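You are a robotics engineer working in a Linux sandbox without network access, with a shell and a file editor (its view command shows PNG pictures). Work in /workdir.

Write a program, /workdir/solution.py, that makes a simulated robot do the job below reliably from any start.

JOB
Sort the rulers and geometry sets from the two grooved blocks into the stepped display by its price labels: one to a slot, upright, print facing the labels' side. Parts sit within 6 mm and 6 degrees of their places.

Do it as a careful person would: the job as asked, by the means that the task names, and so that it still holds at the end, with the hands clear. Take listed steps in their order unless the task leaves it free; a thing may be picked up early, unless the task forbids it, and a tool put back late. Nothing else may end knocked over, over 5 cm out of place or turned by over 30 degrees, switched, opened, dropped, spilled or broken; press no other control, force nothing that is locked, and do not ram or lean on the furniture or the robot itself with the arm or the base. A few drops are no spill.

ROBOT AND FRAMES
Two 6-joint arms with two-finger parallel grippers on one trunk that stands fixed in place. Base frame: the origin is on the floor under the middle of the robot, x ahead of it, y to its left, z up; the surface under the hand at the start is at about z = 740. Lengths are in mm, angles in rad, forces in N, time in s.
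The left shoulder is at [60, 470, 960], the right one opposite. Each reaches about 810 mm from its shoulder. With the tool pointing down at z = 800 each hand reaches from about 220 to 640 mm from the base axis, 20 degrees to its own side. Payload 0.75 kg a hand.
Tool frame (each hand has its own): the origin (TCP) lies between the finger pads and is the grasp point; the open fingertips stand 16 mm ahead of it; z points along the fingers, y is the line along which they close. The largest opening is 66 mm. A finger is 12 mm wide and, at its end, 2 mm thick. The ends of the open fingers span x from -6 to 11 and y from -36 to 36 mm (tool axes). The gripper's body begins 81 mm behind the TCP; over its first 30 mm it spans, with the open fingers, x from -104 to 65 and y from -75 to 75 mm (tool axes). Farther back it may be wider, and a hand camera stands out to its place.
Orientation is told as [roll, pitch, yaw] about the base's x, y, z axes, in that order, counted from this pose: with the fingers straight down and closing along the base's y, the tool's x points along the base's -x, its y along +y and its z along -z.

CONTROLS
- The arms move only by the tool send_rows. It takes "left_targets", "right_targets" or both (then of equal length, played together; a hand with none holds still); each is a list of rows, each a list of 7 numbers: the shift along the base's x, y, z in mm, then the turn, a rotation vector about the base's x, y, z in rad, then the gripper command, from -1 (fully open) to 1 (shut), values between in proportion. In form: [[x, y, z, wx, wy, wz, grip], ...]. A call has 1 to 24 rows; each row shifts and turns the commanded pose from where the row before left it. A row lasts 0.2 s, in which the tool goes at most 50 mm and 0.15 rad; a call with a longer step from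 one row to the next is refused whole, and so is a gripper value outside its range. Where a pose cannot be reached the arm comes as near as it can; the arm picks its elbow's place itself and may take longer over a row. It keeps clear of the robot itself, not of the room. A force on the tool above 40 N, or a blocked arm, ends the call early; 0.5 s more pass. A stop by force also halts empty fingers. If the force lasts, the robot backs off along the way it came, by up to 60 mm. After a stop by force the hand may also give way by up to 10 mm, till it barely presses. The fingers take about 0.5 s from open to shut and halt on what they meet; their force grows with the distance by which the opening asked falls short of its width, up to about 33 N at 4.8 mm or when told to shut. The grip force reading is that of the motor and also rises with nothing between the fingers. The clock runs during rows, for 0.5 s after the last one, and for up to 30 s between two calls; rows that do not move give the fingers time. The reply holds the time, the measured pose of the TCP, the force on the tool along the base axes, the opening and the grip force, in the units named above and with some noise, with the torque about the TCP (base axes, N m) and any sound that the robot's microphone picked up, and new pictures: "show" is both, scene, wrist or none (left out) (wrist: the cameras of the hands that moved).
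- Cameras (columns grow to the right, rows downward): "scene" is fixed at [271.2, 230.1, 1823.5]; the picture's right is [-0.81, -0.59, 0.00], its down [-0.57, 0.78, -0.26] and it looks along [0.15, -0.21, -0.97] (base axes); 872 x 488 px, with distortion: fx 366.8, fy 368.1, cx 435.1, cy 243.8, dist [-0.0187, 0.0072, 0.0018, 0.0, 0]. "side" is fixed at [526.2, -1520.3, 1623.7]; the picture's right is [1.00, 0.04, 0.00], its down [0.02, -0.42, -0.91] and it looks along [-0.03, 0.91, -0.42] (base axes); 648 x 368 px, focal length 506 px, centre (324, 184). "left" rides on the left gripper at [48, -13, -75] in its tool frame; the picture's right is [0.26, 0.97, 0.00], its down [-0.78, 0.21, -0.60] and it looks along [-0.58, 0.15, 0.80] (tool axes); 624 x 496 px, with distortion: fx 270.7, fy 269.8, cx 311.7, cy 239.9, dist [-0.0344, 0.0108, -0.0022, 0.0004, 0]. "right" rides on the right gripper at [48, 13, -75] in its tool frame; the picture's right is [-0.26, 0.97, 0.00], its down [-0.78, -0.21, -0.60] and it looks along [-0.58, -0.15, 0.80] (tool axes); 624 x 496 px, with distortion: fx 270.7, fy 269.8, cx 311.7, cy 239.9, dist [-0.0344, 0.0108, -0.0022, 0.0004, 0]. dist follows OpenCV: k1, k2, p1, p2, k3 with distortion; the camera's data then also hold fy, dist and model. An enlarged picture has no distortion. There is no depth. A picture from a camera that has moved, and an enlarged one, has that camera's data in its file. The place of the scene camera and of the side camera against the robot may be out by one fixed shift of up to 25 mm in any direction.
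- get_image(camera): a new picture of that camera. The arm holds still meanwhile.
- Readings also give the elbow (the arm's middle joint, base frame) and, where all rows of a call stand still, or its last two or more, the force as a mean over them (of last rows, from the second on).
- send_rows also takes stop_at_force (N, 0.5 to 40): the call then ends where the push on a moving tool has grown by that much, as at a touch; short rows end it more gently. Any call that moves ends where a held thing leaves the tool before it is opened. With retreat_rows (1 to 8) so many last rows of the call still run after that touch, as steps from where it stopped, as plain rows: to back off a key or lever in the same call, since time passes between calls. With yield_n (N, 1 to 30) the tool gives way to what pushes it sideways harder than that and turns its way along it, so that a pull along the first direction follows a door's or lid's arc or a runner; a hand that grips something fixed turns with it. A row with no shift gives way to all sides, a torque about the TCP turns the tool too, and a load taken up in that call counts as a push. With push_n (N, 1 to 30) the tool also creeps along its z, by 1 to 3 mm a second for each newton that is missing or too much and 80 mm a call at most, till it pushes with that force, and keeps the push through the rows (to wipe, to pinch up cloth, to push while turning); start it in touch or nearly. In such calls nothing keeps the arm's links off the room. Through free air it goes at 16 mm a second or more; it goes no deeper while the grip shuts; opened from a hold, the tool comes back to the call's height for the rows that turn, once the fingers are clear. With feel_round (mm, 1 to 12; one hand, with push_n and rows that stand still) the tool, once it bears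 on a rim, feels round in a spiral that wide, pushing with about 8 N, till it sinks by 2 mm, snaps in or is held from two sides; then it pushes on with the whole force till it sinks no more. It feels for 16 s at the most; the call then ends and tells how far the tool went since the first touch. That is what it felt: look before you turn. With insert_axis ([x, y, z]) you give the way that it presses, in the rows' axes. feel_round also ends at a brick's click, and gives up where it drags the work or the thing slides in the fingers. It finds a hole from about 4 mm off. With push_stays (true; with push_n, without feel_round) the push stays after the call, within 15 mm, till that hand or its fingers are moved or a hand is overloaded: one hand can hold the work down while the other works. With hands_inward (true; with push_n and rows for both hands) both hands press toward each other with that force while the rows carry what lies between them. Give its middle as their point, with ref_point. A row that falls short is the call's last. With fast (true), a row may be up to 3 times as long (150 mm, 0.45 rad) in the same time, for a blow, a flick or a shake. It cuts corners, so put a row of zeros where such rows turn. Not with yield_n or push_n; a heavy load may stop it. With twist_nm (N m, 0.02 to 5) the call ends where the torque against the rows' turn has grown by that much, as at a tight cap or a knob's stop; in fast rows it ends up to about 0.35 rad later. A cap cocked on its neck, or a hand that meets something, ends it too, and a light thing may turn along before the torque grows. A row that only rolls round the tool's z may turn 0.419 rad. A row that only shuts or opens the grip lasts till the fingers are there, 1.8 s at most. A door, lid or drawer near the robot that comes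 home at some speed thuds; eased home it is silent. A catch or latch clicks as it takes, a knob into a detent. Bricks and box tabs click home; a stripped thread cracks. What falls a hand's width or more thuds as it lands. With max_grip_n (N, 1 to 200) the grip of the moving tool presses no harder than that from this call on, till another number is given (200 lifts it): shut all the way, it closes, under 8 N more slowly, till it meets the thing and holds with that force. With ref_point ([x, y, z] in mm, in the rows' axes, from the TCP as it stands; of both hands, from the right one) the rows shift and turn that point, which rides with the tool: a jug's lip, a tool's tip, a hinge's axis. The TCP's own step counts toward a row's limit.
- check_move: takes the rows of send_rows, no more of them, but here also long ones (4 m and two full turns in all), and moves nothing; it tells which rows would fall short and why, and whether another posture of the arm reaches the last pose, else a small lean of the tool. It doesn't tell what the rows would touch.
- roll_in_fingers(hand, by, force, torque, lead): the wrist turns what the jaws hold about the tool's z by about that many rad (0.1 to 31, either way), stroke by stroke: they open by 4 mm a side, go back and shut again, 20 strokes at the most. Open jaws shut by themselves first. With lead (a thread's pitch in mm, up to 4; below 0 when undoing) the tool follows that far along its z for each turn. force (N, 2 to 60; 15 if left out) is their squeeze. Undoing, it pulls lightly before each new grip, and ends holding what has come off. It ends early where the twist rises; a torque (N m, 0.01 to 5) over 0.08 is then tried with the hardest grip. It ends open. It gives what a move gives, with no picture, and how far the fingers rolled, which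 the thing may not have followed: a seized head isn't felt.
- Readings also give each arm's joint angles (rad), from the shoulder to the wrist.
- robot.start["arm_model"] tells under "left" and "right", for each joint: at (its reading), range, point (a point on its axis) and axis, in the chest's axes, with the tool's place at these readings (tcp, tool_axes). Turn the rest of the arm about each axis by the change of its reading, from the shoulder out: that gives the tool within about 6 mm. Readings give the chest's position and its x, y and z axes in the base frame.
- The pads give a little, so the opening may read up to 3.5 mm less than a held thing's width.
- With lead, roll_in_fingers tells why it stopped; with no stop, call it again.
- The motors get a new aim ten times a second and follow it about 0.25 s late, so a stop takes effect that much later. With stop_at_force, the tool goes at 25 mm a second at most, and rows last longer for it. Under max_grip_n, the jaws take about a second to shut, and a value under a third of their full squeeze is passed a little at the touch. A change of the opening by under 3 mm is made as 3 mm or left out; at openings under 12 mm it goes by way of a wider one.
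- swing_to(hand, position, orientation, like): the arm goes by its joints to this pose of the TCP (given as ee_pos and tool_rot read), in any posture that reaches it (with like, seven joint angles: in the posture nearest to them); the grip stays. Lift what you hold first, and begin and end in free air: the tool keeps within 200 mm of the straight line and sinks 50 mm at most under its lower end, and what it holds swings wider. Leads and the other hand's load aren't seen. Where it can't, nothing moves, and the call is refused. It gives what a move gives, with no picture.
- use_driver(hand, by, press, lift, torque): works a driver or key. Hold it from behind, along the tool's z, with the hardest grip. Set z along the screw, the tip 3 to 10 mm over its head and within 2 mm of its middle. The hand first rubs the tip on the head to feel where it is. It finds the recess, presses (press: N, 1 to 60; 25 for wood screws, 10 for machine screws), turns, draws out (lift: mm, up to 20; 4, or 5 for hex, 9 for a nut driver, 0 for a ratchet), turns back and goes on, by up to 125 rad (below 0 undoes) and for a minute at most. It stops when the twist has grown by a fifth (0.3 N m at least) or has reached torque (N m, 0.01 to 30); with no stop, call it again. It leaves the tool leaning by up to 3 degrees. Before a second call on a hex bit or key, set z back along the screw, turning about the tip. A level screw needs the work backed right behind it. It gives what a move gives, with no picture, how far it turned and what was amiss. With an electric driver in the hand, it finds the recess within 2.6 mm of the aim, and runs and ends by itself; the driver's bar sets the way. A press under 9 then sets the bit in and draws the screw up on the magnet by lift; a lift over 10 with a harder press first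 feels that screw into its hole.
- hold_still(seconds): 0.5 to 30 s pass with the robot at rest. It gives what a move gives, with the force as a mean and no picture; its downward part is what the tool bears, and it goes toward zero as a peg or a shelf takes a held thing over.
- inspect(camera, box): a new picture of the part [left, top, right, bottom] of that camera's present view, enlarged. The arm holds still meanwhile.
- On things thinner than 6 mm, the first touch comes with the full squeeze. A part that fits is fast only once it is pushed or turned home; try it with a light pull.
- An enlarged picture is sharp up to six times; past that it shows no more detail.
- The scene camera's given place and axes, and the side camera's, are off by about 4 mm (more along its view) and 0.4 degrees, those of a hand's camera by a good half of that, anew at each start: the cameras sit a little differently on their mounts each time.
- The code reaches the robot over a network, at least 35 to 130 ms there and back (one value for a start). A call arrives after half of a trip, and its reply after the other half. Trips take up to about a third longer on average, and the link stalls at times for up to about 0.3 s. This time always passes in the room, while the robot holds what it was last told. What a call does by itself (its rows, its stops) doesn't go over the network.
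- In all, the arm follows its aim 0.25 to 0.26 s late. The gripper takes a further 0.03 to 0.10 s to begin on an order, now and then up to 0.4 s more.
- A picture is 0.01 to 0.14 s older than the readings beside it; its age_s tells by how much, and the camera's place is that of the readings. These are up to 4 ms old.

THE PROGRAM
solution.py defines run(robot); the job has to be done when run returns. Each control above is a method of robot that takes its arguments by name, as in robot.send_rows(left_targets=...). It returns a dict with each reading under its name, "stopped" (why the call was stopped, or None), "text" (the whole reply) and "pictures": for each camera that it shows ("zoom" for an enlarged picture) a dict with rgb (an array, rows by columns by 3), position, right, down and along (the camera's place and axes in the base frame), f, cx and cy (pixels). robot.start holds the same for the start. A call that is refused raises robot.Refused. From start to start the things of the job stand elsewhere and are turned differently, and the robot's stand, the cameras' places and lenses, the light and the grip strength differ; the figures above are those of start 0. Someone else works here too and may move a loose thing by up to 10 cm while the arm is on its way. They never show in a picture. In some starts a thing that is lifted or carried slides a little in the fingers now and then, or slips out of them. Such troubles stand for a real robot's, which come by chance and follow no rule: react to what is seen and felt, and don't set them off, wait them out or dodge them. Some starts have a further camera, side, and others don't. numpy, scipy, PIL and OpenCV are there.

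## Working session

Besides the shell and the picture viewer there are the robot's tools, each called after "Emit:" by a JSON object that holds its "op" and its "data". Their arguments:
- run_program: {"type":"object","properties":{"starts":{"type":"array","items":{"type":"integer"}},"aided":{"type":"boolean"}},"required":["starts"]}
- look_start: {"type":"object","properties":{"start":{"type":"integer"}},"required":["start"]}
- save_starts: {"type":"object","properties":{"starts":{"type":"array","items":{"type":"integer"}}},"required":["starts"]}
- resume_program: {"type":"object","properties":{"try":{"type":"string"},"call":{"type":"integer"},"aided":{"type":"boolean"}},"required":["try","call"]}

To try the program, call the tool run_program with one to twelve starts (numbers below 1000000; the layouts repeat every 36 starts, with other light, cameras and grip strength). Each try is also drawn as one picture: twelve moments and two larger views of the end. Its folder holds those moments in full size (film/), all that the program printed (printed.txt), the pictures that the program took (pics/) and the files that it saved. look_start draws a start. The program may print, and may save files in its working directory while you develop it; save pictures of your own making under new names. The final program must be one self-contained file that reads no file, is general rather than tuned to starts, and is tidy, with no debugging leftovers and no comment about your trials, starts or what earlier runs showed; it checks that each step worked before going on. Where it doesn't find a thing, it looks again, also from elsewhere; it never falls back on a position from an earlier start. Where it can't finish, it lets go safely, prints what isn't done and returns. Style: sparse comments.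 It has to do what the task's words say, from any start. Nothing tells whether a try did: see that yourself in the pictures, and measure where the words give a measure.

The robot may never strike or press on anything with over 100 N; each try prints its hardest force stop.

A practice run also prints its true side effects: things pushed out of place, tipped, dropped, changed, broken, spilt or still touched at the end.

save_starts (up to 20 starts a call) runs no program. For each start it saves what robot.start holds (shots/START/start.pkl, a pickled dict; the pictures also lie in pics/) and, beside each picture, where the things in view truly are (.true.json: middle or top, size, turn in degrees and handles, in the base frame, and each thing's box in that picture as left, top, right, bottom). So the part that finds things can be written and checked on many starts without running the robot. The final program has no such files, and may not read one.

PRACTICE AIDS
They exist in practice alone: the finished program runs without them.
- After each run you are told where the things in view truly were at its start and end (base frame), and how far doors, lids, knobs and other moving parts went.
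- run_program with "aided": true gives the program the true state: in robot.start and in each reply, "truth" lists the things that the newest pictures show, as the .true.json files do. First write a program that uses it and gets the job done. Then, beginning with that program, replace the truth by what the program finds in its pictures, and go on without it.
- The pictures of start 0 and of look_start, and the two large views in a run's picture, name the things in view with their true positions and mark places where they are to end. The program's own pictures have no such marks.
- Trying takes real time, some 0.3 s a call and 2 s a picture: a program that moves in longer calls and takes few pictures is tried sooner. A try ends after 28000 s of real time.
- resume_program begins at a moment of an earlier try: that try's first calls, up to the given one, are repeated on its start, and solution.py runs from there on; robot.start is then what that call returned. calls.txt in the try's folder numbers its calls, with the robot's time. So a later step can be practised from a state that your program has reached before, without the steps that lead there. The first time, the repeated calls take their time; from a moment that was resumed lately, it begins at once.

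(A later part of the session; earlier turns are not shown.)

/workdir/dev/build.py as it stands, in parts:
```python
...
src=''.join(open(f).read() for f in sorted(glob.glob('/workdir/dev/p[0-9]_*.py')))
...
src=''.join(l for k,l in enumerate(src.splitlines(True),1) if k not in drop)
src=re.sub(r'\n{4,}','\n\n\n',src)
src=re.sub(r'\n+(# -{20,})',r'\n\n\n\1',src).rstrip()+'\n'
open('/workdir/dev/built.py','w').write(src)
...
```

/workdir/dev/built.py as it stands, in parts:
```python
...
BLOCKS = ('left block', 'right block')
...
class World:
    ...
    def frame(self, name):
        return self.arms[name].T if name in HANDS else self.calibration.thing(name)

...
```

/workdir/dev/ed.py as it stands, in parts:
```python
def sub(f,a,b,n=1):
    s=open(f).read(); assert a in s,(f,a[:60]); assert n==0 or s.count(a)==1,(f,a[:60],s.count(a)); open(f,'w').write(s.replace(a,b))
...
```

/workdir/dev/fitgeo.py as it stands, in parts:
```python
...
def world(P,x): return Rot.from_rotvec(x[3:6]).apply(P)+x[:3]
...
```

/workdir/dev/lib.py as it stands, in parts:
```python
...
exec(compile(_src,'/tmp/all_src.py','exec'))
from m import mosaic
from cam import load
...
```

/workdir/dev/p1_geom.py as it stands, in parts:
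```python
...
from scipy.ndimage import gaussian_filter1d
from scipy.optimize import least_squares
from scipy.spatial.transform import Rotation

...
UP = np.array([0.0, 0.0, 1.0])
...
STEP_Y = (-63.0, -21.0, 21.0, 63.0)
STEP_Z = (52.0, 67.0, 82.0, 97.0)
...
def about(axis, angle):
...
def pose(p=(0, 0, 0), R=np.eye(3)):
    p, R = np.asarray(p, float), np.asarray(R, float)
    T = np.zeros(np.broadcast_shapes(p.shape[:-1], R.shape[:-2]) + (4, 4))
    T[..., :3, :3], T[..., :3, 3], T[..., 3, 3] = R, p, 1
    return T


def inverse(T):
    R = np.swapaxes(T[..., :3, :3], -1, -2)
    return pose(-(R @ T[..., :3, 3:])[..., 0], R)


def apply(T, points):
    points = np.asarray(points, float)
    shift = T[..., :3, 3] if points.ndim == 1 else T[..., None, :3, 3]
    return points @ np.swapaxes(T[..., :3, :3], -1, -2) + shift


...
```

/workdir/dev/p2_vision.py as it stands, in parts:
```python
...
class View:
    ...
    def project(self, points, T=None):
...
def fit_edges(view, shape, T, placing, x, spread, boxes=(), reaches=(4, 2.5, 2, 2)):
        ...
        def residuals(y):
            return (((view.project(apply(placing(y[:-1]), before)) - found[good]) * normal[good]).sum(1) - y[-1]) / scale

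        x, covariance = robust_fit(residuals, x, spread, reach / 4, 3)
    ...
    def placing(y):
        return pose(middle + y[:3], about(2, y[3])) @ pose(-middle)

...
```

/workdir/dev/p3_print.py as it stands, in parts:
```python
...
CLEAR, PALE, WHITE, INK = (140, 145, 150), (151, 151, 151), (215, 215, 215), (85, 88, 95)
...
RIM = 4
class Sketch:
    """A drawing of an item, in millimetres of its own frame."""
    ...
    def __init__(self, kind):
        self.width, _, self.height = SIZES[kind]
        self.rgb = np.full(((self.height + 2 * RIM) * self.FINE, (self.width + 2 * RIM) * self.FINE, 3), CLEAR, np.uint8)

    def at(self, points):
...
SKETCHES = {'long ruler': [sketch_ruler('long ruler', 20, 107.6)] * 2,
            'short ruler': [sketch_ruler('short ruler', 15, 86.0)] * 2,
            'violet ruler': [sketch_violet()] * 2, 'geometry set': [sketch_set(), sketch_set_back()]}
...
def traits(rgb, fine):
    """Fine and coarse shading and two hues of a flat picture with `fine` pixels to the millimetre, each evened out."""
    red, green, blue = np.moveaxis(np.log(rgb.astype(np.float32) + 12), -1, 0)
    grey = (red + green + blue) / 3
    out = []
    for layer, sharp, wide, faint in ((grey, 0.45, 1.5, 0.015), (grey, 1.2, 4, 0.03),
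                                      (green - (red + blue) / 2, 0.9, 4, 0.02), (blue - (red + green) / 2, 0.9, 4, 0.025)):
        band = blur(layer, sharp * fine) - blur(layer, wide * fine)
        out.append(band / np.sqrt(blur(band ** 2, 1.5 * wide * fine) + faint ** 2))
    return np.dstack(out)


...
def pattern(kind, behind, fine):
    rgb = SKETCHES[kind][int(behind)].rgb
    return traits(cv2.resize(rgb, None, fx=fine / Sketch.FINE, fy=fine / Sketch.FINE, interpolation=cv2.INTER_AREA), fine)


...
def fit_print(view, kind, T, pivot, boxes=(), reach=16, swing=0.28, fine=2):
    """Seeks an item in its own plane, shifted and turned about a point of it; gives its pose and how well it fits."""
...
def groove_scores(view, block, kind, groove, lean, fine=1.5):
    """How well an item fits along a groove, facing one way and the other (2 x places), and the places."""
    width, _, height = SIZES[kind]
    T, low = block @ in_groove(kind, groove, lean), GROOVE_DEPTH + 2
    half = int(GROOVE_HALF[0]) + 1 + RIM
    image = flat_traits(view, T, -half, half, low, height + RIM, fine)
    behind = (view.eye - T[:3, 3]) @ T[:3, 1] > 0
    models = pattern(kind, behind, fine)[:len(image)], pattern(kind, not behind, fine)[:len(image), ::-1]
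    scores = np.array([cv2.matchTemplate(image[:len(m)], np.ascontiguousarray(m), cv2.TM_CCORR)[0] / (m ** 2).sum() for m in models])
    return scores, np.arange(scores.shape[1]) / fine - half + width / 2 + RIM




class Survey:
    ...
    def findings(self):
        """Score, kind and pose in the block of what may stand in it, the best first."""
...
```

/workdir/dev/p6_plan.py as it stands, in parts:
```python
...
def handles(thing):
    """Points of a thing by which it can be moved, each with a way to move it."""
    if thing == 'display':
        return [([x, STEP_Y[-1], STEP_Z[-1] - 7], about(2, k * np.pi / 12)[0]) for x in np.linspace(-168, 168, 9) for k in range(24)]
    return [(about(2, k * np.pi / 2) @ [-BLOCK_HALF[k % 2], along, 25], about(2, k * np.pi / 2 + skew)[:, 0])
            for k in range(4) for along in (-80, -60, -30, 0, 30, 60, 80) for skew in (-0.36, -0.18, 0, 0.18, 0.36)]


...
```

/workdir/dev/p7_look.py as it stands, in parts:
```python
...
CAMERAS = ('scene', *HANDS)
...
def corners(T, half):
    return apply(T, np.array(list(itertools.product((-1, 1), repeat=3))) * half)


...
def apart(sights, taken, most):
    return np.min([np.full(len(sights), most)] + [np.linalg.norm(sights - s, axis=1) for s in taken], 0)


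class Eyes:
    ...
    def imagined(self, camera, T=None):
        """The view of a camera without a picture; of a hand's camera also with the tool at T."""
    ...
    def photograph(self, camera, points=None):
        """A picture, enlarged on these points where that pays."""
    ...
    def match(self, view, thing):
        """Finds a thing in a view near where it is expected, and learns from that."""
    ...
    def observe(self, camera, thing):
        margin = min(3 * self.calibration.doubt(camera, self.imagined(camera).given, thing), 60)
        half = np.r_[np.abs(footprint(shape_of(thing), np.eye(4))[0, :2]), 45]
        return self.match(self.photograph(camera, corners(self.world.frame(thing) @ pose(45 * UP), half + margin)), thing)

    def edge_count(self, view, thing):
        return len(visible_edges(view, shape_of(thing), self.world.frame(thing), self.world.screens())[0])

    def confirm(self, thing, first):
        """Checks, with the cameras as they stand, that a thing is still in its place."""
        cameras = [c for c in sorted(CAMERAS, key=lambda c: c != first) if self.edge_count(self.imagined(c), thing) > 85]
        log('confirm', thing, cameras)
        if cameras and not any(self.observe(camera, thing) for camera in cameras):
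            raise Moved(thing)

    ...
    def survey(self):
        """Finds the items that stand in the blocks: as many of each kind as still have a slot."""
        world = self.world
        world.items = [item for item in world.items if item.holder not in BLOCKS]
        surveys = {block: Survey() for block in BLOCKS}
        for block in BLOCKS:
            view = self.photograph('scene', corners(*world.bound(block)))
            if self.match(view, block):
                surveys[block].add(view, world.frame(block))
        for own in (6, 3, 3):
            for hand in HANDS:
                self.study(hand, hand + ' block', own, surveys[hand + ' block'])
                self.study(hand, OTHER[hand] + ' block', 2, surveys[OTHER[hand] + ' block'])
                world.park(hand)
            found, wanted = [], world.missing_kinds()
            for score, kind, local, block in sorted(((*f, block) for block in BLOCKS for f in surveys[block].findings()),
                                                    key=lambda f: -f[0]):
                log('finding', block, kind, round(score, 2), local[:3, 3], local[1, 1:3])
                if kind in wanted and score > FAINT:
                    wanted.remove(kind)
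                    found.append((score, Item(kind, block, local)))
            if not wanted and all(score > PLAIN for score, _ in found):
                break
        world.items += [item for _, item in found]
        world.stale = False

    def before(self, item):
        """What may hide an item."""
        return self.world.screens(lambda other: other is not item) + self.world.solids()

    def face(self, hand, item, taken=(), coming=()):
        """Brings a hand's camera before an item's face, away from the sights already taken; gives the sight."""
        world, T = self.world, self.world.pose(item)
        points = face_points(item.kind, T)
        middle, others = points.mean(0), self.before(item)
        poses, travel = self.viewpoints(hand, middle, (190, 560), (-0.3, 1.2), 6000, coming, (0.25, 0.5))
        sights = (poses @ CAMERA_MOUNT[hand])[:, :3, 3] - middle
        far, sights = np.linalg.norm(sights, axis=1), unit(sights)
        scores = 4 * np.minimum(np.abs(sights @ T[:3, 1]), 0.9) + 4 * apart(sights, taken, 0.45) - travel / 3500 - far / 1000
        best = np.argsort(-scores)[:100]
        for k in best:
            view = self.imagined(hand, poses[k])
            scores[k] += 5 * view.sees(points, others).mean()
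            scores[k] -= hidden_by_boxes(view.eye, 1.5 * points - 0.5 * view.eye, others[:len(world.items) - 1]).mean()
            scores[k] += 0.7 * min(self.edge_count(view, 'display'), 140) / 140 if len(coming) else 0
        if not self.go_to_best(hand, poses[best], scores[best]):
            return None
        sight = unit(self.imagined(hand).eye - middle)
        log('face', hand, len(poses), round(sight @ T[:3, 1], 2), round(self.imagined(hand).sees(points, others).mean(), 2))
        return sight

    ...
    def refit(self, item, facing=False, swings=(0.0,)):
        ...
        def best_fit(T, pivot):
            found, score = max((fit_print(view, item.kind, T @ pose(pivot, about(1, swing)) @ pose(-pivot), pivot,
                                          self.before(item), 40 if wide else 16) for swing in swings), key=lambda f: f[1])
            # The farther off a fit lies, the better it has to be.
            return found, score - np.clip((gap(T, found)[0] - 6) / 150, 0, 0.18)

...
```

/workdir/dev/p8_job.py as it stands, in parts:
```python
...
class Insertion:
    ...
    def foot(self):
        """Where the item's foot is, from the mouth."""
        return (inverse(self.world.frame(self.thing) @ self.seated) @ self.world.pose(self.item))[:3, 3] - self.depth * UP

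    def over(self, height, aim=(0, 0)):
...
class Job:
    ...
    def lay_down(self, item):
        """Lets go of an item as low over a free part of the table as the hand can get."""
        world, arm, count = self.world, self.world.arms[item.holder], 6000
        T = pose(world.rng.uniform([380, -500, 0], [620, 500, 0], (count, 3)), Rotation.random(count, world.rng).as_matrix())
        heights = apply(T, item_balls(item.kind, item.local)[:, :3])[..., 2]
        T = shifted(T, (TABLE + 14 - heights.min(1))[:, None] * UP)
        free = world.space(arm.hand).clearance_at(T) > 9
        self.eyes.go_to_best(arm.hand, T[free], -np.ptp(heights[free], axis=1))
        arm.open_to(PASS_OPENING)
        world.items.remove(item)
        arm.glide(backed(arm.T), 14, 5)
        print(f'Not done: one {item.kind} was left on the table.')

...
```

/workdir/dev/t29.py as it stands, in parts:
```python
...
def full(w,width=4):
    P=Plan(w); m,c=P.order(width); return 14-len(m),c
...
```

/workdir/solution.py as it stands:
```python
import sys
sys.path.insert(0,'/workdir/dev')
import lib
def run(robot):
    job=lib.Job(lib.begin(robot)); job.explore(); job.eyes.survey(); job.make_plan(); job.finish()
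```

```bash
cd /workdir/dev; python - <<'E'
from ed import *
sub('p1_geom.py',"from scipy.optimize import least_squares\n","")
sub('p2_vision.py',"""            return (((view.project(apply(placing(y[:-1]), before)) - found[good]) * normal[good]).sum(1) - y[-1]) / scale
""","""            off = view.project(apply(placing(y[:-1]), before)) - found[good]
            return ((off * normal[good]).sum(1) - y[-1]) / scale
""")
sub('p3_print.py',"""        self.rgb = np.full(((self.height + 2 * RIM) * self.FINE, (self.width + 2 * RIM) * self.FINE, 3), CLEAR, np.uint8)
""","""        rows, columns = ((size + 2 * RIM) * self.FINE for size in (self.height, self.width))
        self.rgb = np.full((rows, columns, 3), CLEAR, np.uint8)
""")
sub('p3_print.py',"""                                      (green - (red + blue) / 2, 0.9, 4, 0.02), (blue - (red + green) / 2, 0.9, 4, 0.025)):
""","""                                      (green - (red + blue) / 2, 0.9, 4, 0.02),
                                      (blue - (red + green) / 2, 0.9, 4, 0.025)):
""")
sub('p3_print.py',"""    rgb = SKETCHES[kind][int(behind)].rgb
    return traits(cv2.resize(rgb, None, fx=fine / Sketch.FINE, fy=fine / Sketch.FINE, interpolation=cv2.INTER_AREA), fine)
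""","""    rgb, shrink = SKETCHES[kind][int(behind)].rgb, fine / Sketch.FINE
    return traits(cv2.resize(rgb, None, fx=shrink, fy=shrink, interpolation=cv2.INTER_AREA), fine)
""")
sub('p3_print.py',"""    scores = np.array([cv2.matchTemplate(image[:len(m)], np.ascontiguousarray(m), cv2.TM_CCORR)[0] / (m ** 2).sum() for m in models])
""","""    scores = np.array([cv2.matchTemplate(image[:len(m)], np.ascontiguousarray(m), cv2.TM_CCORR)[0] / (m ** 2).sum()
                       for m in models])
""")
sub('p6_plan.py',"""        return [([x, STEP_Y[-1], STEP_Z[-1] - 7], about(2, k * np.pi / 12)[0]) for x in np.linspace(-168, 168, 9) for k in range(24)]
""","""        return [([x, STEP_Y[-1], STEP_Z[-1] - 7], about(2, k * np.pi / 12)[0])
                for x in np.linspace(-168, 168, 9) for k in range(24)]
""")
sub('p7_look.py',"""        return self.match(self.photograph(camera, corners(self.world.frame(thing) @ pose(45 * UP), half + margin)), thing)
""","""        outline = corners(self.world.frame(thing) @ pose(45 * UP), half + margin)
        return self.match(self.photograph(camera, outline), thing)
""")
sub('p7_look.py',"""        cameras = [c for c in sorted(CAMERAS, key=lambda c: c != first) if self.edge_count(self.imagined(c), thing) > 85]
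""","""        cameras = [camera for camera in sorted(CAMERAS, key=lambda camera: camera != first)
                   if self.edge_count(self.imagined(camera), thing) > 85]
""")
sub('p7_look.py',"""            for score, kind, local, block in sorted(((*f, block) for block in BLOCKS for f in surveys[block].findings()),
                                                    key=lambda f: -f[0]):
""","""            findings = [(*finding, block) for block in BLOCKS for finding in surveys[block].findings()]
            for score, kind, local, block in sorted(findings, key=lambda finding: -finding[0]):
""")
sub('p7_look.py',"""        scores = 4 * np.minimum(np.abs(sights @ T[:3, 1]), 0.9) + 4 * apart(sights, taken, 0.45) - travel / 3500 - far / 1000
""","""        scores = (4 * np.minimum(np.abs(sights @ T[:3, 1]), 0.9) + 4 * apart(sights, taken, 0.45)
                  - travel / 3500 - far / 1000)
""")
sub('p7_look.py',"""            found, score = max((fit_print(view, item.kind, T @ pose(pivot, about(1, swing)) @ pose(-pivot), pivot,
                                          self.before(item), 40 if wide else 16) for swing in swings), key=lambda f: f[1])
""","""            fits = [fit_print(view, item.kind, T @ pose(pivot, about(1, swing)) @ pose(-pivot), pivot,
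                              self.before(item), 40 if wide else 16) for swing in swings]
            found, score = max(fits, key=lambda fit: fit[1])
""")
sub('p8_job.py',"""        return (inverse(self.world.frame(self.thing) @ self.seated) @ self.world.pose(self.item))[:3, 3] - self.depth * UP
""","""        seat_to_item = inverse(self.world.frame(self.thing) @ self.seated) @ self.world.pose(self.item)
        return seat_to_item[:3, 3] - self.depth * UP
""")
sub('p8_job.py',"""        T = pose(world.rng.uniform([380, -500, 0], [620, 500, 0], (count, 3)), Rotation.random(count, world.rng).as_matrix())
""","""        spots = world.rng.uniform([380, -500, 0], [620, 500, 0], (count, 3))
        T = pose(spots, Rotation.random(count, world.rng).as_matrix())
""")
sub('build.py',"src=re.sub(r'\\n{4,}'","src=src.replace('except (Blocked, Missed) as trouble:','except (Blocked, Missed):')\nsrc=re.sub(r'\\n{4,}'")
sub('lib.py',"from m import mosaic","from scipy.optimize import least_squares\nfrom m import mosaic")
E
python build.py; grep -n "def strain" -A3 p6_plan.py; cat t47.py
```

```text
undefined set()
unused []
unused attrs []
2422 lines; over 120: []
65:def strain(q):
66-    return (np.maximum(0, 1 - np.minimum(q - LOW, HIGH - q) / ROOM) ** 2).sum(-1)
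67-
68-
from lib import *
from rec import calls
import re
rows=[]
for f in sorted(sum([glob.glob(a) for a in sys.argv[1:]],[])):
    C=calls(f); cur=None
    for l in open(f+'/log.txt'):
        w=l.split()
        if len(w)<2 or not w[0].isdigit(): continue
        if w[1]=='MOVE': cur=dict(f=f[-7:],n=int(w[0]),kind=w[2],miss=0,stop=0,q=None,tries=0); rows.append(cur)
        if cur is None: continue
        if w[1]=='CHAIN': cur['hold']=l.split("'")[-2]
        if w[1]=='settle' and cur['q'] is None:
            h={'L':'left','R':'right'}[cur['hold'][0]]; cur['q']=np.delete(C[int(w[0])][3][h+'_joint angles'],2)
        if w[1]=='MISSED': cur['miss']+=1
        if w[1]=='STOPPED': cur['stop']+=1
R=[r for r in rows if r['q'] is not None]; q3=np.array([r['q'][2] for r in R]); m=np.array([r['miss'] for r in R]); st=np.array([r['stop'] for r in R])
for a,b in ((0,.65),(.65,.75),(.75,.9),(.9,1.1),(1.1,1.4),(1.4,3)):
    k=(q3>=a)&(q3<b); print(a,b,k.sum(),'misses',m[k].mean().round(2),np.bincount(m[k]),'stops',st[k].sum())
for kind in ('long','short','violet','geometry'):
    k=np.array([r['kind']==kind for r in R]); print(kind,np.bincount(m[k]))
for r in R:
    if r['miss']>2 or r['stop']: print(r)
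```

```bash
cd /workdir; ls runs | sed 's/_start/ /' | awk '{a[$1]=a[$1]" "$2"("$2%36")"} END{for(k in a) print k, a[k]}' | sort; cp dev/stub_job.txt solution.py; df -h /workdir /tmp | tail -2; du -sh runs
```

```text
003  10(10)
004  10(10)
005  0(0) 12(12) 3(3) 5(5)
006  10(10)
007  10(10)
008  10(10)
009  10(10) 12(12) 5(5)
010  10(10) 12(12) 5(5)
011  10(10) 12(12) 5(5)
012  10(10)
013  10(10) 13(13)
014  10(10)
015  12(12) 16(16) 17(17) 18(18) 20(20) 4(4) 46(10) 49(13) 5(5) 7(7)
016  0(0) 16(16) 18(18) 2(2) 23(23) 4(4)
017  19(19) 37(1) 46(10) 58(22)
018  39(3) 42(6) 44(8) 47(11) 50(14) 51(15) 56(20) 57(21) 61(25) 72(0) 74(2)
019  39(3) 44(8) 47(11) 50(14) 51(15) 72(0)
/dev/vda        252G  3.9G   78G   5% /
/dev/vda        252G  3.9G   78G   5% /
2.3G	runs
```

Emit:
{"op": "run_program", "data": {"starts": [44,56,57,47,50,45,96,75,108,86,93,95], "aided": true}}

```text
start 44: the program ran to its end; ended at 1584 s after 977 calls; force stops 0; side effects: none; picture: runs/020_start44/film.png
truly, at the start (base frame, mm): stepped display middle [539.0, 59.0, 788.0], turned -98.0 degrees; long ruler middle [665.0, -269.0, 867.0], turned -120.0 degrees; short ruler middle [615.0, -249.0, 842.0], turned -120.0 degrees; long ruler middle [562.0, -345.0, 867.0], turned -120.0 degrees; short ruler middle [472.0, -288.0, 842.0], turned 60.0 degrees; violet ruler middle [518.0, -210.0, 848.0], turned -120.0 degrees; geometry set middle [614.0, -350.0, 855.0], turned -120.0 degrees; long ruler middle [561.0, 343.0, 867.0], turned -94.0 degrees; short ruler middle [505.0, 317.0, 842.0], turned -94.0 degrees; violet ruler middle [565.0, 423.0, 848.0], turned -94.0 degrees; geometry set middle [553.0, -247.0, 855.0], turned 60.0 degrees; long ruler middle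 [515.0, 421.0, 867.0], turned 86.0 degrees; short ruler middle [409.0, 424.0, 842.0], turned -94.0 degrees; violet ruler middle [402.0, 329.0, 848.0], turned 86.0 degrees; geometry set middle [452.0, 340.0, 855.0], turned -94.0 degrees; grooved block middle [477.0, 369.0, 762.0], turned -94.0 degrees
truly, at the end (base frame, mm): stepped display middle [504.0, 65.0, 788.0], turned -86.0 degrees; long ruler middle [475.0, 203.0, 881.0], turned -86.0 degrees; short ruler middle [436.0, 126.0, 841.0], turned -86.0 degrees; long ruler middle [516.0, 206.0, 896.0], turned -87.0 degrees; short ruler middle [520.0, 131.0, 871.0], turned -87.0 degrees; violet ruler middle [526.0, 54.0, 877.0], turned -86.0 degrees; geometry set middle [491.0, -53.0, 869.0], turned -86.0 degrees; long ruler middle [555.0, 209.0, 911.0], turned -86.0 degrees; short ruler middle [562.0, 134.0, 886.0], turned -86.0 degrees; violet ruler middle [484.0, 51.0, 862.0], turned -86.0 degrees; geometry set middle [575.0, -46.0, 899.0], turned -86.0 degrees; long ruler middle [432.0, 201.0, 866.0], turned -86.0 degrees; short ruler middle [479.0, 128.0, 856.0], turned -86.0 degrees; violet ruler middle [571.0, 57.0, 892.0], turned -86.0 degrees; geometry set middle [533.0, -49.0, 884.0], turned -86.0 degrees
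14 of 14 slots are filled.

start 56: the program ran to its end; ended at 1728 s after 1104 calls; force stops 0; side effects: none; picture: runs/020_start56/film.png
truly, at the start (base frame, mm): stepped display middle [485.0, 67.0, 788.0], turned -87.0 degrees; long ruler middle [576.0, -205.0, 867.0], turned -93.0 degrees; short ruler middle [522.0, -208.0, 842.0], turned -93.0 degrees; long ruler middle [517.0, -318.0, 867.0], turned -93.0 degrees; short ruler middle [412.0, -307.0, 842.0], turned 87.0 degrees; violet ruler middle [418.0, -217.0, 848.0], turned -93.0 degrees; geometry set middle [566.0, -300.0, 855.0], turned -93.0 degrees; long ruler middle [484.0, 440.0, 867.0], turned -75.0 degrees; short ruler middle [440.0, 397.0, 842.0], turned -75.0 degrees; violet ruler middle [462.0, 517.0, 848.0], turned -75.0 degrees; geometry set middle [466.0, -235.0, 855.0], turned 87.0 degrees; long ruler middle [415.0, 499.0, 867.0], turned 105.0 degrees; short ruler middle [314.0, 467.0, 842.0], turned -75.0 degrees; violet ruler middle [338.0, 376.0, 848.0], turned 105.0 degrees; geometry set middle [382.0, 403.0, 855.0], turned -75.0 degrees; header board middle [440.0, -857.0, 871.0], turned -82.0 degrees
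truly, at the end (base frame, mm): stepped display middle [485.0, 67.0, 788.0], turned -87.0 degrees; long ruler middle [497.0, 207.0, 896.0], turned -87.0 degrees; short ruler middle [418.0, 128.0, 841.0], turned -87.0 degrees; long ruler middle [415.0, 203.0, 866.0], turned -87.0 degrees; short ruler middle [459.0, 130.0, 856.0], turned -87.0 degrees; violet ruler middle [506.0, 56.0, 877.0], turned -87.0 degrees; geometry set middle [554.0, -46.0, 899.0], turned -87.0 degrees; long ruler middle [455.0, 205.0, 881.0], turned -87.0 degrees; short ruler middle [501.0, 132.0, 871.0], turned -87.0 degrees; violet ruler middle [464.0, 54.0, 862.0], turned -87.0 degrees; geometry set middle [470.0, -51.0, 869.0], turned -87.0 degrees; long ruler middle [538.0, 211.0, 911.0], turned -86.0 degrees; short ruler middle [543.0, 135.0, 886.0], turned -87.0 degrees; violet ruler middle [548.0, 58.0, 892.0], turned -87.0 degrees; geometry set middle [513.0, -49.0, 884.0], turned -87.0 degrees
14 of 14 slots are filled.

start 57: the program ran to its end; ended at 1567 s after 1027 calls; force stops 0; side effects: none; picture: runs/020_start57/film.png
truly, at the start (base frame, mm): stepped display middle [503.0, 67.0, 788.0], turned 77.0 degrees; long ruler middle [553.0, -203.0, 867.0], turned -85.0 degrees; short ruler middle [500.0, -215.0, 842.0], turned -85.0 degrees; long ruler middle [512.0, -325.0, 867.0], turned -85.0 degrees; short ruler middle [406.0, -330.0, 842.0], turned 95.0 degrees; violet ruler middle [398.0, -240.0, 848.0], turned -85.0 degrees; geometry set middle [558.0, -299.0, 855.0], turned -85.0 degrees; long ruler middle [599.0, 483.0, 867.0], turned -54.0 degrees; short ruler middle [573.0, 427.0, 842.0], turned -54.0 degrees; violet ruler middle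 [551.0, 547.0, 848.0], turned -54.0 degrees; geometry set middle [449.0, -250.0, 855.0], turned 95.0 degrees; long ruler middle [513.0, 513.0, 867.0], turned 126.0 degrees; short ruler middle [430.0, 447.0, 842.0], turned -54.0 degrees; violet ruler middle [486.0, 370.0, 848.0], turned 126.0 degrees; geometry set middle [517.0, 411.0, 855.0], turned -54.0 degrees; header board middle [490.0, -857.0, 871.0], turned -82.0 degrees
truly, at the end (base frame, mm): stepped display middle [503.0, 67.0, 788.0], turned 77.0 degrees; long ruler middle [488.0, -74.0, 881.0], turned 77.0 degrees; short ruler middle [508.0, 0.0, 856.0], turned 77.0 degrees; long ruler middle [532.0, -83.0, 866.0], turned 77.0 degrees; short ruler middle [549.0, -10.0, 841.0], turned 77.0 degrees; violet ruler middle [526.0, 75.0, 862.0], turned 77.0 degrees; geometry set middle [550.0, 175.0, 869.0], turned 77.0 degrees; long ruler middle [409.0, -54.0, 911.0], turned 77.0 degrees; short ruler middle [467.0, 11.0, 871.0], turned 77.0 degrees; violet ruler middle [444.0, 94.0, 892.0], turned 77.0 degrees; geometry set middle [508.0, 184.0, 884.0], turned 77.0 degrees; long ruler middle [449.0, -64.0, 896.0], turned 77.0 degrees; short ruler middle [425.0, 20.0, 886.0], turned 77.0 degrees; violet ruler middle [485.0, 83.0, 877.0], turned 77.0 degrees; geometry set middle [468.0, 195.0, 899.0], turned 77.0 degrees
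14 of 14 slots are filled.

start 47: the program ran to its end; ended at 1500 s after 953 calls; force stops 0; side effects: none; picture: runs/020_start47/film.png
truly, at the start (base frame, mm): stepped display middle [529.0, 67.0, 788.0], turned -104.0 degrees; long ruler middle [543.0, -217.0, 867.0], turned -74.0 degrees; short ruler middle [493.0, -238.0, 842.0], turned -74.0 degrees; long ruler middle [525.0, -343.0, 867.0], turned -74.0 degrees; short ruler middle [422.0, -368.0, 842.0], turned 106.0 degrees; violet ruler middle [397.0, -281.0, 848.0], turned -74.0 degrees; geometry set middle [565.0, -310.0, 855.0], turned -74.0 degrees; long ruler middle [494.0, 391.0, 867.0], turned -105.0 degrees; short ruler middle [435.0, 375.0, 842.0], turned -105.0 degrees; violet ruler middle [513.0, 468.0, 848.0], turned -105.0 degrees; geometry set middle [449.0, -282.0, 855.0], turned 106.0 degrees; long ruler middle [463.0, 476.0, 867.0], turned 75.0 degrees; short ruler middle [359.0, 499.0, 842.0], turned -105.0 degrees; violet ruler middle [336.0, 406.0, 848.0], turned 75.0 degrees; geometry set middle [387.0, 409.0, 855.0], turned -105.0 degrees; header board middle [490.0, -856.0, 871.0], turned -82.0 degrees
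truly, at the end (base frame, mm): stepped display middle [495.0, 63.0, 788.0], turned -89.0 degrees; long ruler middle [554.0, 202.0, 911.0], turned -89.0 degrees; short ruler middle [430.0, 127.0, 841.0], turned -89.0 degrees; long ruler middle [516.0, 202.0, 896.0], turned -89.0 degrees; short ruler middle [474.0, 127.0, 856.0], turned -89.0 degrees; violet ruler middle [514.0, 51.0, 877.0], turned -89.0 degrees; geometry set middle [559.0, -52.0, 899.0], turned -89.0 degrees; long ruler middle [471.0, 203.0, 881.0], turned -89.0 degrees; short ruler middle [558.0, 128.0, 886.0], turned -89.0 degrees; violet ruler middle [474.0, 51.0, 862.0], turned -89.0 degrees; geometry set middle [517.0, -54.0, 884.0], turned -89.0 degrees; long ruler middle [428.0, 203.0, 866.0], turned -89.0 degrees; short ruler middle [516.0, 128.0, 871.0], turned -90.0 degrees; violet ruler middle [558.0, 51.0, 892.0], turned -90.0 degrees; geometry set middle [476.0, -54.0, 869.0], turned -89.0 degrees
14 of 14 slots are filled.

start 50: the program ran to its end; ended at 1553 s after 1042 calls; force stops 1, the hardest at 40 N; side effects: none; picture: runs/020_start50/film.png
truly, at the start (base frame, mm): stepped display middle [563.0, 65.0, 788.0], turned -101.0 degrees; long ruler middle [624.0, -217.0, 867.0], turned -95.0 degrees; short ruler middle [569.0, -219.0, 842.0], turned -95.0 degrees; long ruler middle [561.0, -329.0, 867.0], turned -95.0 degrees; short ruler middle [456.0, -314.0, 842.0], turned 85.0 degrees; violet ruler middle [465.0, -225.0, 848.0], turned -95.0 degrees; geometry set middle [611.0, -312.0, 855.0], turned -95.0 degrees; long ruler middle [551.0, 364.0, 867.0], turned -100.0 degrees; short ruler middle [492.0, 344.0, 842.0], turned -100.0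 degrees; violet ruler middle [563.0, 443.0, 848.0], turned -100.0 degrees; geometry set middle [512.0, -244.0, 855.0], turned 85.0 degrees; long ruler middle [513.0, 447.0, 867.0], turned 80.0 degrees; short ruler middle [408.0, 461.0, 842.0], turned -100.0 degrees; violet ruler middle [391.0, 367.0, 848.0], turned 80.0 degrees; geometry set middle [442.0, 373.0, 855.0], turned -100.0 degrees; grooved block middle [532.0, -271.0, 762.0], turned -95.0 degrees
truly, at the end (base frame, mm): stepped display middle [527.0, 73.0, 788.0], turned -82.0 degrees; long ruler middle [487.0, 208.0, 881.0], turned -82.0 degrees; short ruler middle [455.0, 128.0, 841.0], turned -82.0 degrees; long ruler middle [528.0, 214.0, 896.0], turned -82.0 degrees; short ruler middle [497.0, 134.0, 856.0], turned -82.0 degrees; violet ruler middle [591.0, 69.0, 892.0], turned -82.0 degrees; geometry set middle [563.0, -39.0, 884.0], turned -82.0 degrees; long ruler middle [570.0, 220.0, 911.0], turned -82.0 degrees; short ruler middle [580.0, 145.0, 886.0], turned -82.0 degrees; violet ruler middle [506.0, 58.0, 862.0], turned -82.0 degrees; geometry set middle [604.0, -33.0, 899.0], turned -82.0 degrees; long ruler middle [443.0, 203.0, 866.0], turned -82.0 degrees; short ruler middle [538.0, 139.0, 871.0], turned -82.0 degrees; violet ruler middle [546.0, 64.0, 877.0], turned -82.0 degrees; geometry set middle [522.0, -46.0, 869.0], turned -82.0 degrees
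14 of 14 slots are filled.

start 45: the program ran to its end; ended at 1551 s after 995 calls; force stops 0; side effects: none; picture: runs/020_start45/film.png
truly, at the start (base frame, mm): stepped display middle [551.0, 65.0, 788.0], turned -90.0 degrees; long ruler middle [610.0, -213.0, 867.0], turned -89.0 degrees; short ruler middle [556.0, -221.0, 842.0], turned -89.0 degrees; long ruler middle [560.0, -331.0, 867.0], turned -89.0 degrees; short ruler middle [454.0, -328.0, 842.0], turned 91.0 degrees; violet ruler middle [453.0, -238.0, 848.0], turned -89.0 degrees; geometry set middle [607.0, -309.0, 855.0], turned -89.0 degrees; long ruler middle [482.0, 366.0, 867.0], turned -102.0 degrees; short ruler middle [423.0, 348.0, 842.0], turned -102.0 degrees; violet ruler middle [497.0, 444.0, 848.0], turned -102.0 degrees; geometry set middle [502.0, -252.0, 855.0], turned 91.0 degrees; long ruler middle [447.0, 450.0, 867.0], turned 78.0 degrees; short ruler middle [342.0, 468.0, 842.0], turned -102.0 degrees; violet ruler middle [323.0, 375.0, 848.0], turned 78.0 degrees; geometry set middle [374.0, 379.0, 855.0], turned -102.0 degrees; header board middle [490.0, -856.0, 871.0], turned -82.0 degrees
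truly, at the end (base frame, mm): stepped display middle [524.0, 89.0, 788.0], turned -74.0 degrees; long ruler middle [543.0, 240.0, 911.0], turned -74.0 degrees; short ruler middle [444.0, 133.0, 841.0], turned -74.0 degrees; long ruler middle [465.0, 218.0, 881.0], turned -74.0 degrees; short ruler middle [525.0, 157.0, 871.0], turned -74.0 degrees; violet ruler middle [550.0, 85.0, 877.0], turned -74.0 degrees; geometry set middle [577.0, -15.0, 884.0], turned -73.0 degrees; long ruler middle [505.0, 229.0, 896.0], turned -74.0 degrees; short ruler middle [485.0, 145.0, 856.0], turned -74.0 degrees; violet ruler middle [506.0, 72.0, 862.0], turned -74.0 degrees; geometry set middle [617.0, -4.0, 899.0], turned -74.0 degrees; long ruler middle [422.0, 206.0, 866.0], turned -74.0 degrees; short ruler middle [565.0, 169.0, 886.0], turned -74.0 degrees; violet ruler middle [588.0, 96.0, 892.0], turned -74.0 degrees; geometry set middle [536.0, -28.0, 869.0], turned -74.0 degrees
14 of 14 slots are filled.

start 96: the program ran to its end; ended at 1465 s after 933 calls; force stops 0; side effects: none; picture: runs/020_start96/film.png
truly, at the start (base frame, mm): stepped display middle [484.0, 27.0, 788.0], turned -90.0 degrees; long ruler middle [560.0, -340.0, 867.0], turned -134.0 degrees; short ruler middle [516.0, -308.0, 842.0], turned -134.0 degrees; long ruler middle [442.0, -389.0, 867.0], turned -134.0 degrees; short ruler middle [369.0, -312.0, 842.0], turned 46.0 degrees; violet ruler middle [431.0, -247.0, 848.0], turned -134.0 degrees; geometry set middle [491.0, -407.0, 855.0], turned -134.0 degrees; long ruler middle [503.0, 326.0, 867.0], turned -84.0 degrees; short ruler middle [452.0, 291.0, 842.0], turned -84.0 degrees; violet ruler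 middle [493.0, 406.0, 848.0], turned -84.0 degrees; geometry set middle [456.0, -292.0, 855.0], turned 46.0 degrees; long ruler middle [443.0, 395.0, 867.0], turned 96.0 degrees; short ruler middle [338.0, 379.0, 842.0], turned -84.0 degrees; violet ruler middle [349.0, 284.0, 848.0], turned 96.0 degrees; geometry set middle [396.0, 305.0, 855.0], turned -84.0 degrees; grooved block middle [455.0, -326.0, 762.0], turned -134.0 degrees
truly, at the end (base frame, mm): stepped display middle [484.0, 27.0, 788.0], turned -90.0 degrees; long ruler middle [548.0, 168.0, 911.0], turned -90.0 degrees; short ruler middle [420.0, 92.0, 841.0], turned -90.0 degrees; long ruler middle [421.0, 167.0, 866.0], turned -90.0 degrees; short ruler middle [547.0, 92.0, 886.0], turned -90.0 degrees; violet ruler middle [505.0, 15.0, 877.0], turned -90.0 degrees; geometry set middle [547.0, -89.0, 899.0], turned -90.0 degrees; long ruler middle [507.0, 166.0, 896.0], turned -90.0 degrees; short ruler middle [463.0, 92.0, 856.0], turned -90.0 degrees; violet ruler middle [547.0, 15.0, 892.0], turned -90.0 degrees; geometry set middle [463.0, -89.0, 869.0], turned -90.0 degrees; long ruler middle [463.0, 167.0, 881.0], turned -90.0 degrees; short ruler middle [504.0, 90.0, 871.0], turned -90.0 degrees; violet ruler middle [463.0, 16.0, 862.0], turned -90.0 degrees; geometry set middle [503.0, -89.0, 884.0], turned -90.0 degrees
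14 of 14 slots are filled.

start 75: the program ran to its end; ended at 1905 s after 1217 calls; force stops 0; side effects: none; picture: runs/020_start75/film.png
truly, at the start (base frame, mm): stepped display middle [574.0, 115.0, 788.0], turned 59.0 degrees; long ruler middle [685.0, -233.0, 867.0], turned -113.0 degrees; short ruler middle [633.0, -218.0, 842.0], turned -113.0 degrees; long ruler middle [591.0, -320.0, 867.0], turned -113.0 degrees; short ruler middle [496.0, -273.0, 842.0], turned 67.0 degrees; violet ruler middle [532.0, -191.0, 848.0], turned -113.0 degrees; geometry set middle [643.0, -319.0, 855.0], turned -113.0 degrees; long ruler middle [581.0, 462.0, 867.0], turned -87.0 degrees; short ruler middle [529.0, 430.0, 842.0], turned -87.0 degrees; violet ruler middle [576.0, 542.0, 848.0], turned -87.0 degrees; geometry set middle [571.0, -224.0, 855.0], turned 67.0 degrees; long ruler middle [525.0, 535.0, 867.0], turned 93.0 degrees; short ruler middle [420.0, 524.0, 842.0], turned -87.0 degrees; violet ruler middle [425.0, 429.0, 848.0], turned 93.0 degrees; geometry set middle [473.0, 447.0, 855.0], turned -87.0 degrees; side panel middle [472.0, -830.0, 809.0], turned 8.0 degrees
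truly, at the end (base frame, mm): stepped display middle [547.0, 141.0, 788.0], turned 35.0 degrees; long ruler middle [420.0, 77.0, 896.0], turned 35.0 degrees; short ruler middle [481.0, 123.0, 871.0], turned 35.0 degrees; long ruler middle [468.0, 9.0, 866.0], turned 35.0 degrees; short ruler middle [531.0, 52.0, 841.0], turned 35.0 degrees; violet ruler middle [544.0, 166.0, 877.0], turned 35.0 degrees; geometry set middle [654.0, 192.0, 869.0], turned 35.0 degrees; long ruler middle [445.0, 44.0, 881.0], turned 35.0 degrees; short ruler middle [457.0, 157.0, 886.0], turned 35.0 degrees; violet ruler middle [519.0, 200.0, 892.0], turned 35.0 degrees; geometry set middle [628.0, 227.0, 884.0], turned 35.0 degrees; long ruler middle [396.0, 113.0, 911.0], turned 35.0 degrees; short ruler middle [506.0, 89.0, 856.0], turned 35.0 degrees; violet ruler middle [569.0, 132.0, 862.0], turned 35.0 degrees; geometry set middle [606.0, 260.0, 899.0], turned 35.0 degrees
14 of 14 slots are filled.

start 108: the program ran to its end; ended at 1732 s after 1056 calls; force stops 0; side effects: none; picture: runs/020_start108/film.png
truly, at the start (base frame, mm): stepped display middle [573.0, 28.0, 788.0], turned -88.0 degrees; long ruler middle [521.0, -232.0, 867.0], turned -65.0 degrees; short ruler middle [475.0, -261.0, 842.0], turned -65.0 degrees; long ruler middle [523.0, -360.0, 867.0], turned -65.0 degrees; short ruler middle [425.0, -400.0, 842.0], turned 115.0 degrees; violet ruler middle [387.0, -318.0, 848.0], turned -65.0 degrees; geometry set middle [557.0, -321.0, 855.0], turned -65.0 degrees; long ruler middle [496.0, 336.0, 867.0], turned -85.0 degrees; short ruler middle [445.0, 301.0, 842.0], turned -85.0 degrees; violet ruler middle [488.0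, 415.0, 848.0], turned -85.0 degrees; geometry set middle [438.0, -311.0, 855.0], turned 115.0 degrees; long ruler middle [438.0, 406.0, 867.0], turned 95.0 degrees; short ruler middle [333.0, 391.0, 842.0], turned -85.0 degrees; violet ruler middle [342.0, 297.0, 848.0], turned 95.0 degrees; geometry set middle [389.0, 316.0, 855.0], turned -85.0 degrees; header board middle [540.0, -906.0, 871.0], turned -82.0 degrees
truly, at the end (base frame, mm): stepped display middle [531.0, 49.0, 788.0], turned -65.0 degrees; long ruler middle [491.0, 184.0, 896.0], turned -65.0 degrees; short ruler middle [447.0, 80.0, 841.0], turned -65.0 degrees; long ruler middle [527.0, 201.0, 911.0], turned -65.0 degrees; short ruler middle [484.0, 98.0, 856.0], turned -65.0 degrees; violet ruler middle [554.0, 47.0, 877.0], turned -65.0 degrees; geometry set middle [599.0, -47.0, 884.0], turned -65.0 degrees; long ruler middle [413.0, 149.0, 866.0], turned -65.0 degrees; short ruler middle [522.0, 116.0, 871.0], turned -65.0 degrees; violet ruler middle [517.0, 30.0, 862.0], turned -65.0 degrees; geometry set middle [637.0, -29.0, 899.0], turned -65.0 degrees; long ruler middle [452.0, 167.0, 881.0], turned -65.0 degrees; short ruler middle [561.0, 134.0, 886.0], turned -65.0 degrees; violet ruler middle [592.0, 65.0, 892.0], turned -65.0 degrees; geometry set middle [561.0, -65.0, 869.0], turned -65.0 degrees
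Not seen again after it was put in: the geometry set in step 3.
14 of 14 slots are filled.

start 86: the program ran to its end; ended at 1682 s after 1081 calls; force stops 0; side effects: none; picture: runs/020_start86/film.png
truly, at the start (base frame, mm): stepped display middle [563.0, 65.0, 788.0], turned -101.0 degrees; long ruler middle [624.0, -217.0, 867.0], turned -95.0 degrees; short ruler middle [569.0, -219.0, 842.0], turned -95.0 degrees; long ruler middle [561.0, -329.0, 867.0], turned -95.0 degrees; short ruler middle [456.0, -314.0, 842.0], turned 85.0 degrees; violet ruler middle [465.0, -225.0, 848.0], turned -95.0 degrees; geometry set middle [611.0, -312.0, 855.0], turned -95.0 degrees; long ruler middle [551.0, 364.0, 867.0], turned -100.0 degrees; short ruler middle [492.0, 344.0, 842.0], turned -100.0 degrees; violet ruler middle [563.0, 443.0, 848.0], turned -100.0 degrees; geometry set middle [512.0, -244.0, 855.0], turned 85.0 degrees; long ruler middle [513.0, 447.0, 867.0], turned 80.0 degrees; short ruler middle [408.0, 461.0, 842.0], turned -100.0 degrees; violet ruler middle [391.0, 367.0, 848.0], turned 80.0 degrees; geometry set middle [442.0, 373.0, 855.0], turned -100.0 degrees; header board middle [540.0, -857.0, 871.0], turned -82.0 degrees
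truly, at the end (base frame, mm): stepped display middle [531.0, 60.0, 788.0], turned -87.0 degrees; long ruler middle [505.0, 199.0, 881.0], turned -87.0 degrees; short ruler middle [465.0, 121.0, 841.0], turned -87.0 degrees; long ruler middle [542.0, 202.0, 896.0], turned -87.0 degrees; short ruler middle [591.0, 127.0, 886.0], turned -87.0 degrees; violet ruler middle [553.0, 50.0, 877.0], turned -87.0 degrees; geometry set middle [600.0, -53.0, 899.0], turned -87.0 degrees; long ruler middle [461.0, 198.0, 866.0], turned -87.0 degrees; short ruler middle [508.0, 123.0, 856.0], turned -87.0 degrees; violet ruler middle [511.0, 48.0, 862.0], turned -87.0 degrees; geometry set middle [517.0, -57.0, 869.0], turned -87.0 degrees; long ruler middle [586.0, 203.0, 911.0], turned -87.0 degrees; short ruler middle [549.0, 126.0, 871.0], turned -87.0 degrees; violet ruler middle [597.0, 53.0, 892.0], turned -87.0 degrees; geometry set middle [558.0, -55.0, 884.0], turned -87.0 degrees
Not seen again after it was put in: the geometry set in step 4.
14 of 14 slots are filled.

start 93: the program ran to its end; ended at 1428 s after 934 calls; force stops 0; side effects: none; picture: runs/020_start93/film.png
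truly, at the start (base frame, mm): stepped display middle [503.0, 67.0, 788.0], turned 77.0 degrees; long ruler middle [553.0, -203.0, 867.0], turned -85.0 degrees; short ruler middle [500.0, -215.0, 842.0], turned -85.0 degrees; long ruler middle [512.0, -325.0, 867.0], turned -85.0 degrees; short ruler middle [406.0, -330.0, 842.0], turned 95.0 degrees; violet ruler middle [398.0, -240.0, 848.0], turned -85.0 degrees; geometry set middle [558.0, -299.0, 855.0], turned -85.0 degrees; long ruler middle [599.0, 483.0, 867.0], turned -54.0 degrees; short ruler middle [573.0, 427.0, 842.0], turned -54.0 degrees; violet ruler middle [551.0, 547.0, 848.0], turned -54.0 degrees; geometry set middle [449.0, -250.0, 855.0], turned 95.0 degrees; long ruler middle [513.0, 513.0, 867.0], turned 126.0 degrees; short ruler middle [430.0, 447.0, 842.0], turned -54.0 degrees; violet ruler middle [486.0, 370.0, 848.0], turned 126.0 degrees; geometry set middle [517.0, 411.0, 855.0], turned -54.0 degrees; grooved block middle [473.0, -273.0, 762.0], turned -85.0 degrees
truly, at the end (base frame, mm): stepped display middle [503.0, 67.0, 788.0], turned 77.0 degrees; long ruler middle [494.0, -75.0, 881.0], turned 77.0 degrees; short ruler middle [469.0, 9.0, 871.0], turned 77.0 degrees; long ruler middle [532.0, -83.0, 866.0], turned 77.0 degrees; short ruler middle [548.0, -10.0, 841.0], turned 77.0 degrees; violet ruler middle [526.0, 74.0, 862.0], turned 77.0 degrees; geometry set middle [550.0, 176.0, 869.0], turned 77.0 degrees; long ruler middle [406.0, -54.0, 911.0], turned 77.0 degrees; short ruler middle [511.0, 0.0, 856.0], turned 77.0 degrees; violet ruler middle [443.0, 94.0, 892.0], turned 77.0 degrees; geometry set middle [468.0, 194.0, 899.0], turned 76.0 degrees; long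 ruler middle [451.0, -64.0, 896.0], turned 77.0 degrees; short ruler middle [427.0, 20.0, 886.0], turned 77.0 degrees; violet ruler middle [485.0, 85.0, 877.0], turned 77.0 degrees; geometry set middle [509.0, 185.0, 884.0], turned 77.0 degrees
14 of 14 slots are filled.

start 95: the program ran to its end; ended at 1395 s after 888 calls; force stops 0; side effects: none; picture: runs/020_start95/film.png
truly, at the start (base frame, mm): stepped display middle [453.0, 22.0, 788.0], turned -99.0 degrees; long ruler middle [569.0, -256.0, 867.0], turned -65.0 degrees; short ruler middle [523.0, -285.0, 842.0], turned -65.0 degrees; long ruler middle [571.0, -384.0, 867.0], turned -65.0 degrees; short ruler middle [473.0, -424.0, 842.0], turned 115.0 degrees; violet ruler middle [436.0, -342.0, 848.0], turned -65.0 degrees; geometry set middle [606.0, -345.0, 855.0], turned -65.0 degrees; long ruler middle [581.0, 333.0, 867.0], turned -85.0 degrees; short ruler middle [530.0, 298.0, 842.0], turned -85.0 degrees; violet ruler middle [572.0, 413.0, 848.0], turned -85.0 degrees; geometry set middle [487.0, -335.0, 855.0], turned 115.0 degrees; long ruler middle [522.0, 403.0, 867.0], turned 95.0 degrees; short ruler middle [417.0, 388.0, 842.0], turned -85.0 degrees; violet ruler middle [427.0, 293.0, 848.0], turned 95.0 degrees; geometry set middle [474.0, 313.0, 855.0], turned -85.0 degrees; grooved block middle [517.0, -348.0, 762.0], turned -65.0 degrees
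truly, at the end (base frame, mm): stepped display middle [453.0, 22.0, 788.0], turned -99.0 degrees; long ruler middle [414.0, 170.0, 866.0], turned -99.0 degrees; short ruler middle [402.0, 96.0, 841.0], turned -99.0 degrees; long ruler middle [538.0, 150.0, 911.0], turned -99.0 degrees; short ruler middle [526.0, 76.0, 886.0], turned -99.0 degrees; violet ruler middle [514.0, 0.0, 892.0], turned -99.0 degrees; geometry set middle [456.0, -97.0, 884.0], turned -99.0 degrees; long ruler middle [496.0, 157.0, 896.0], turned -99.0 degrees; short ruler middle [442.0, 89.0, 856.0], turned -99.0 degrees; violet ruler middle [431.0, 13.0, 862.0], turned -99.0 degrees; geometry set middle [497.0, -103.0, 899.0], turned -100.0 degrees; long ruler middle [458.0, 164.0, 881.0], turned -99.0 degrees; short ruler middle [484.0, 83.0, 871.0], turned -99.0 degrees; violet ruler middle [472.0, 8.0, 877.0], turned -99.0 degrees; geometry set middle [414.0, -88.0, 869.0], turned -99.0 degrees
14 of 14 slots are filled.
```

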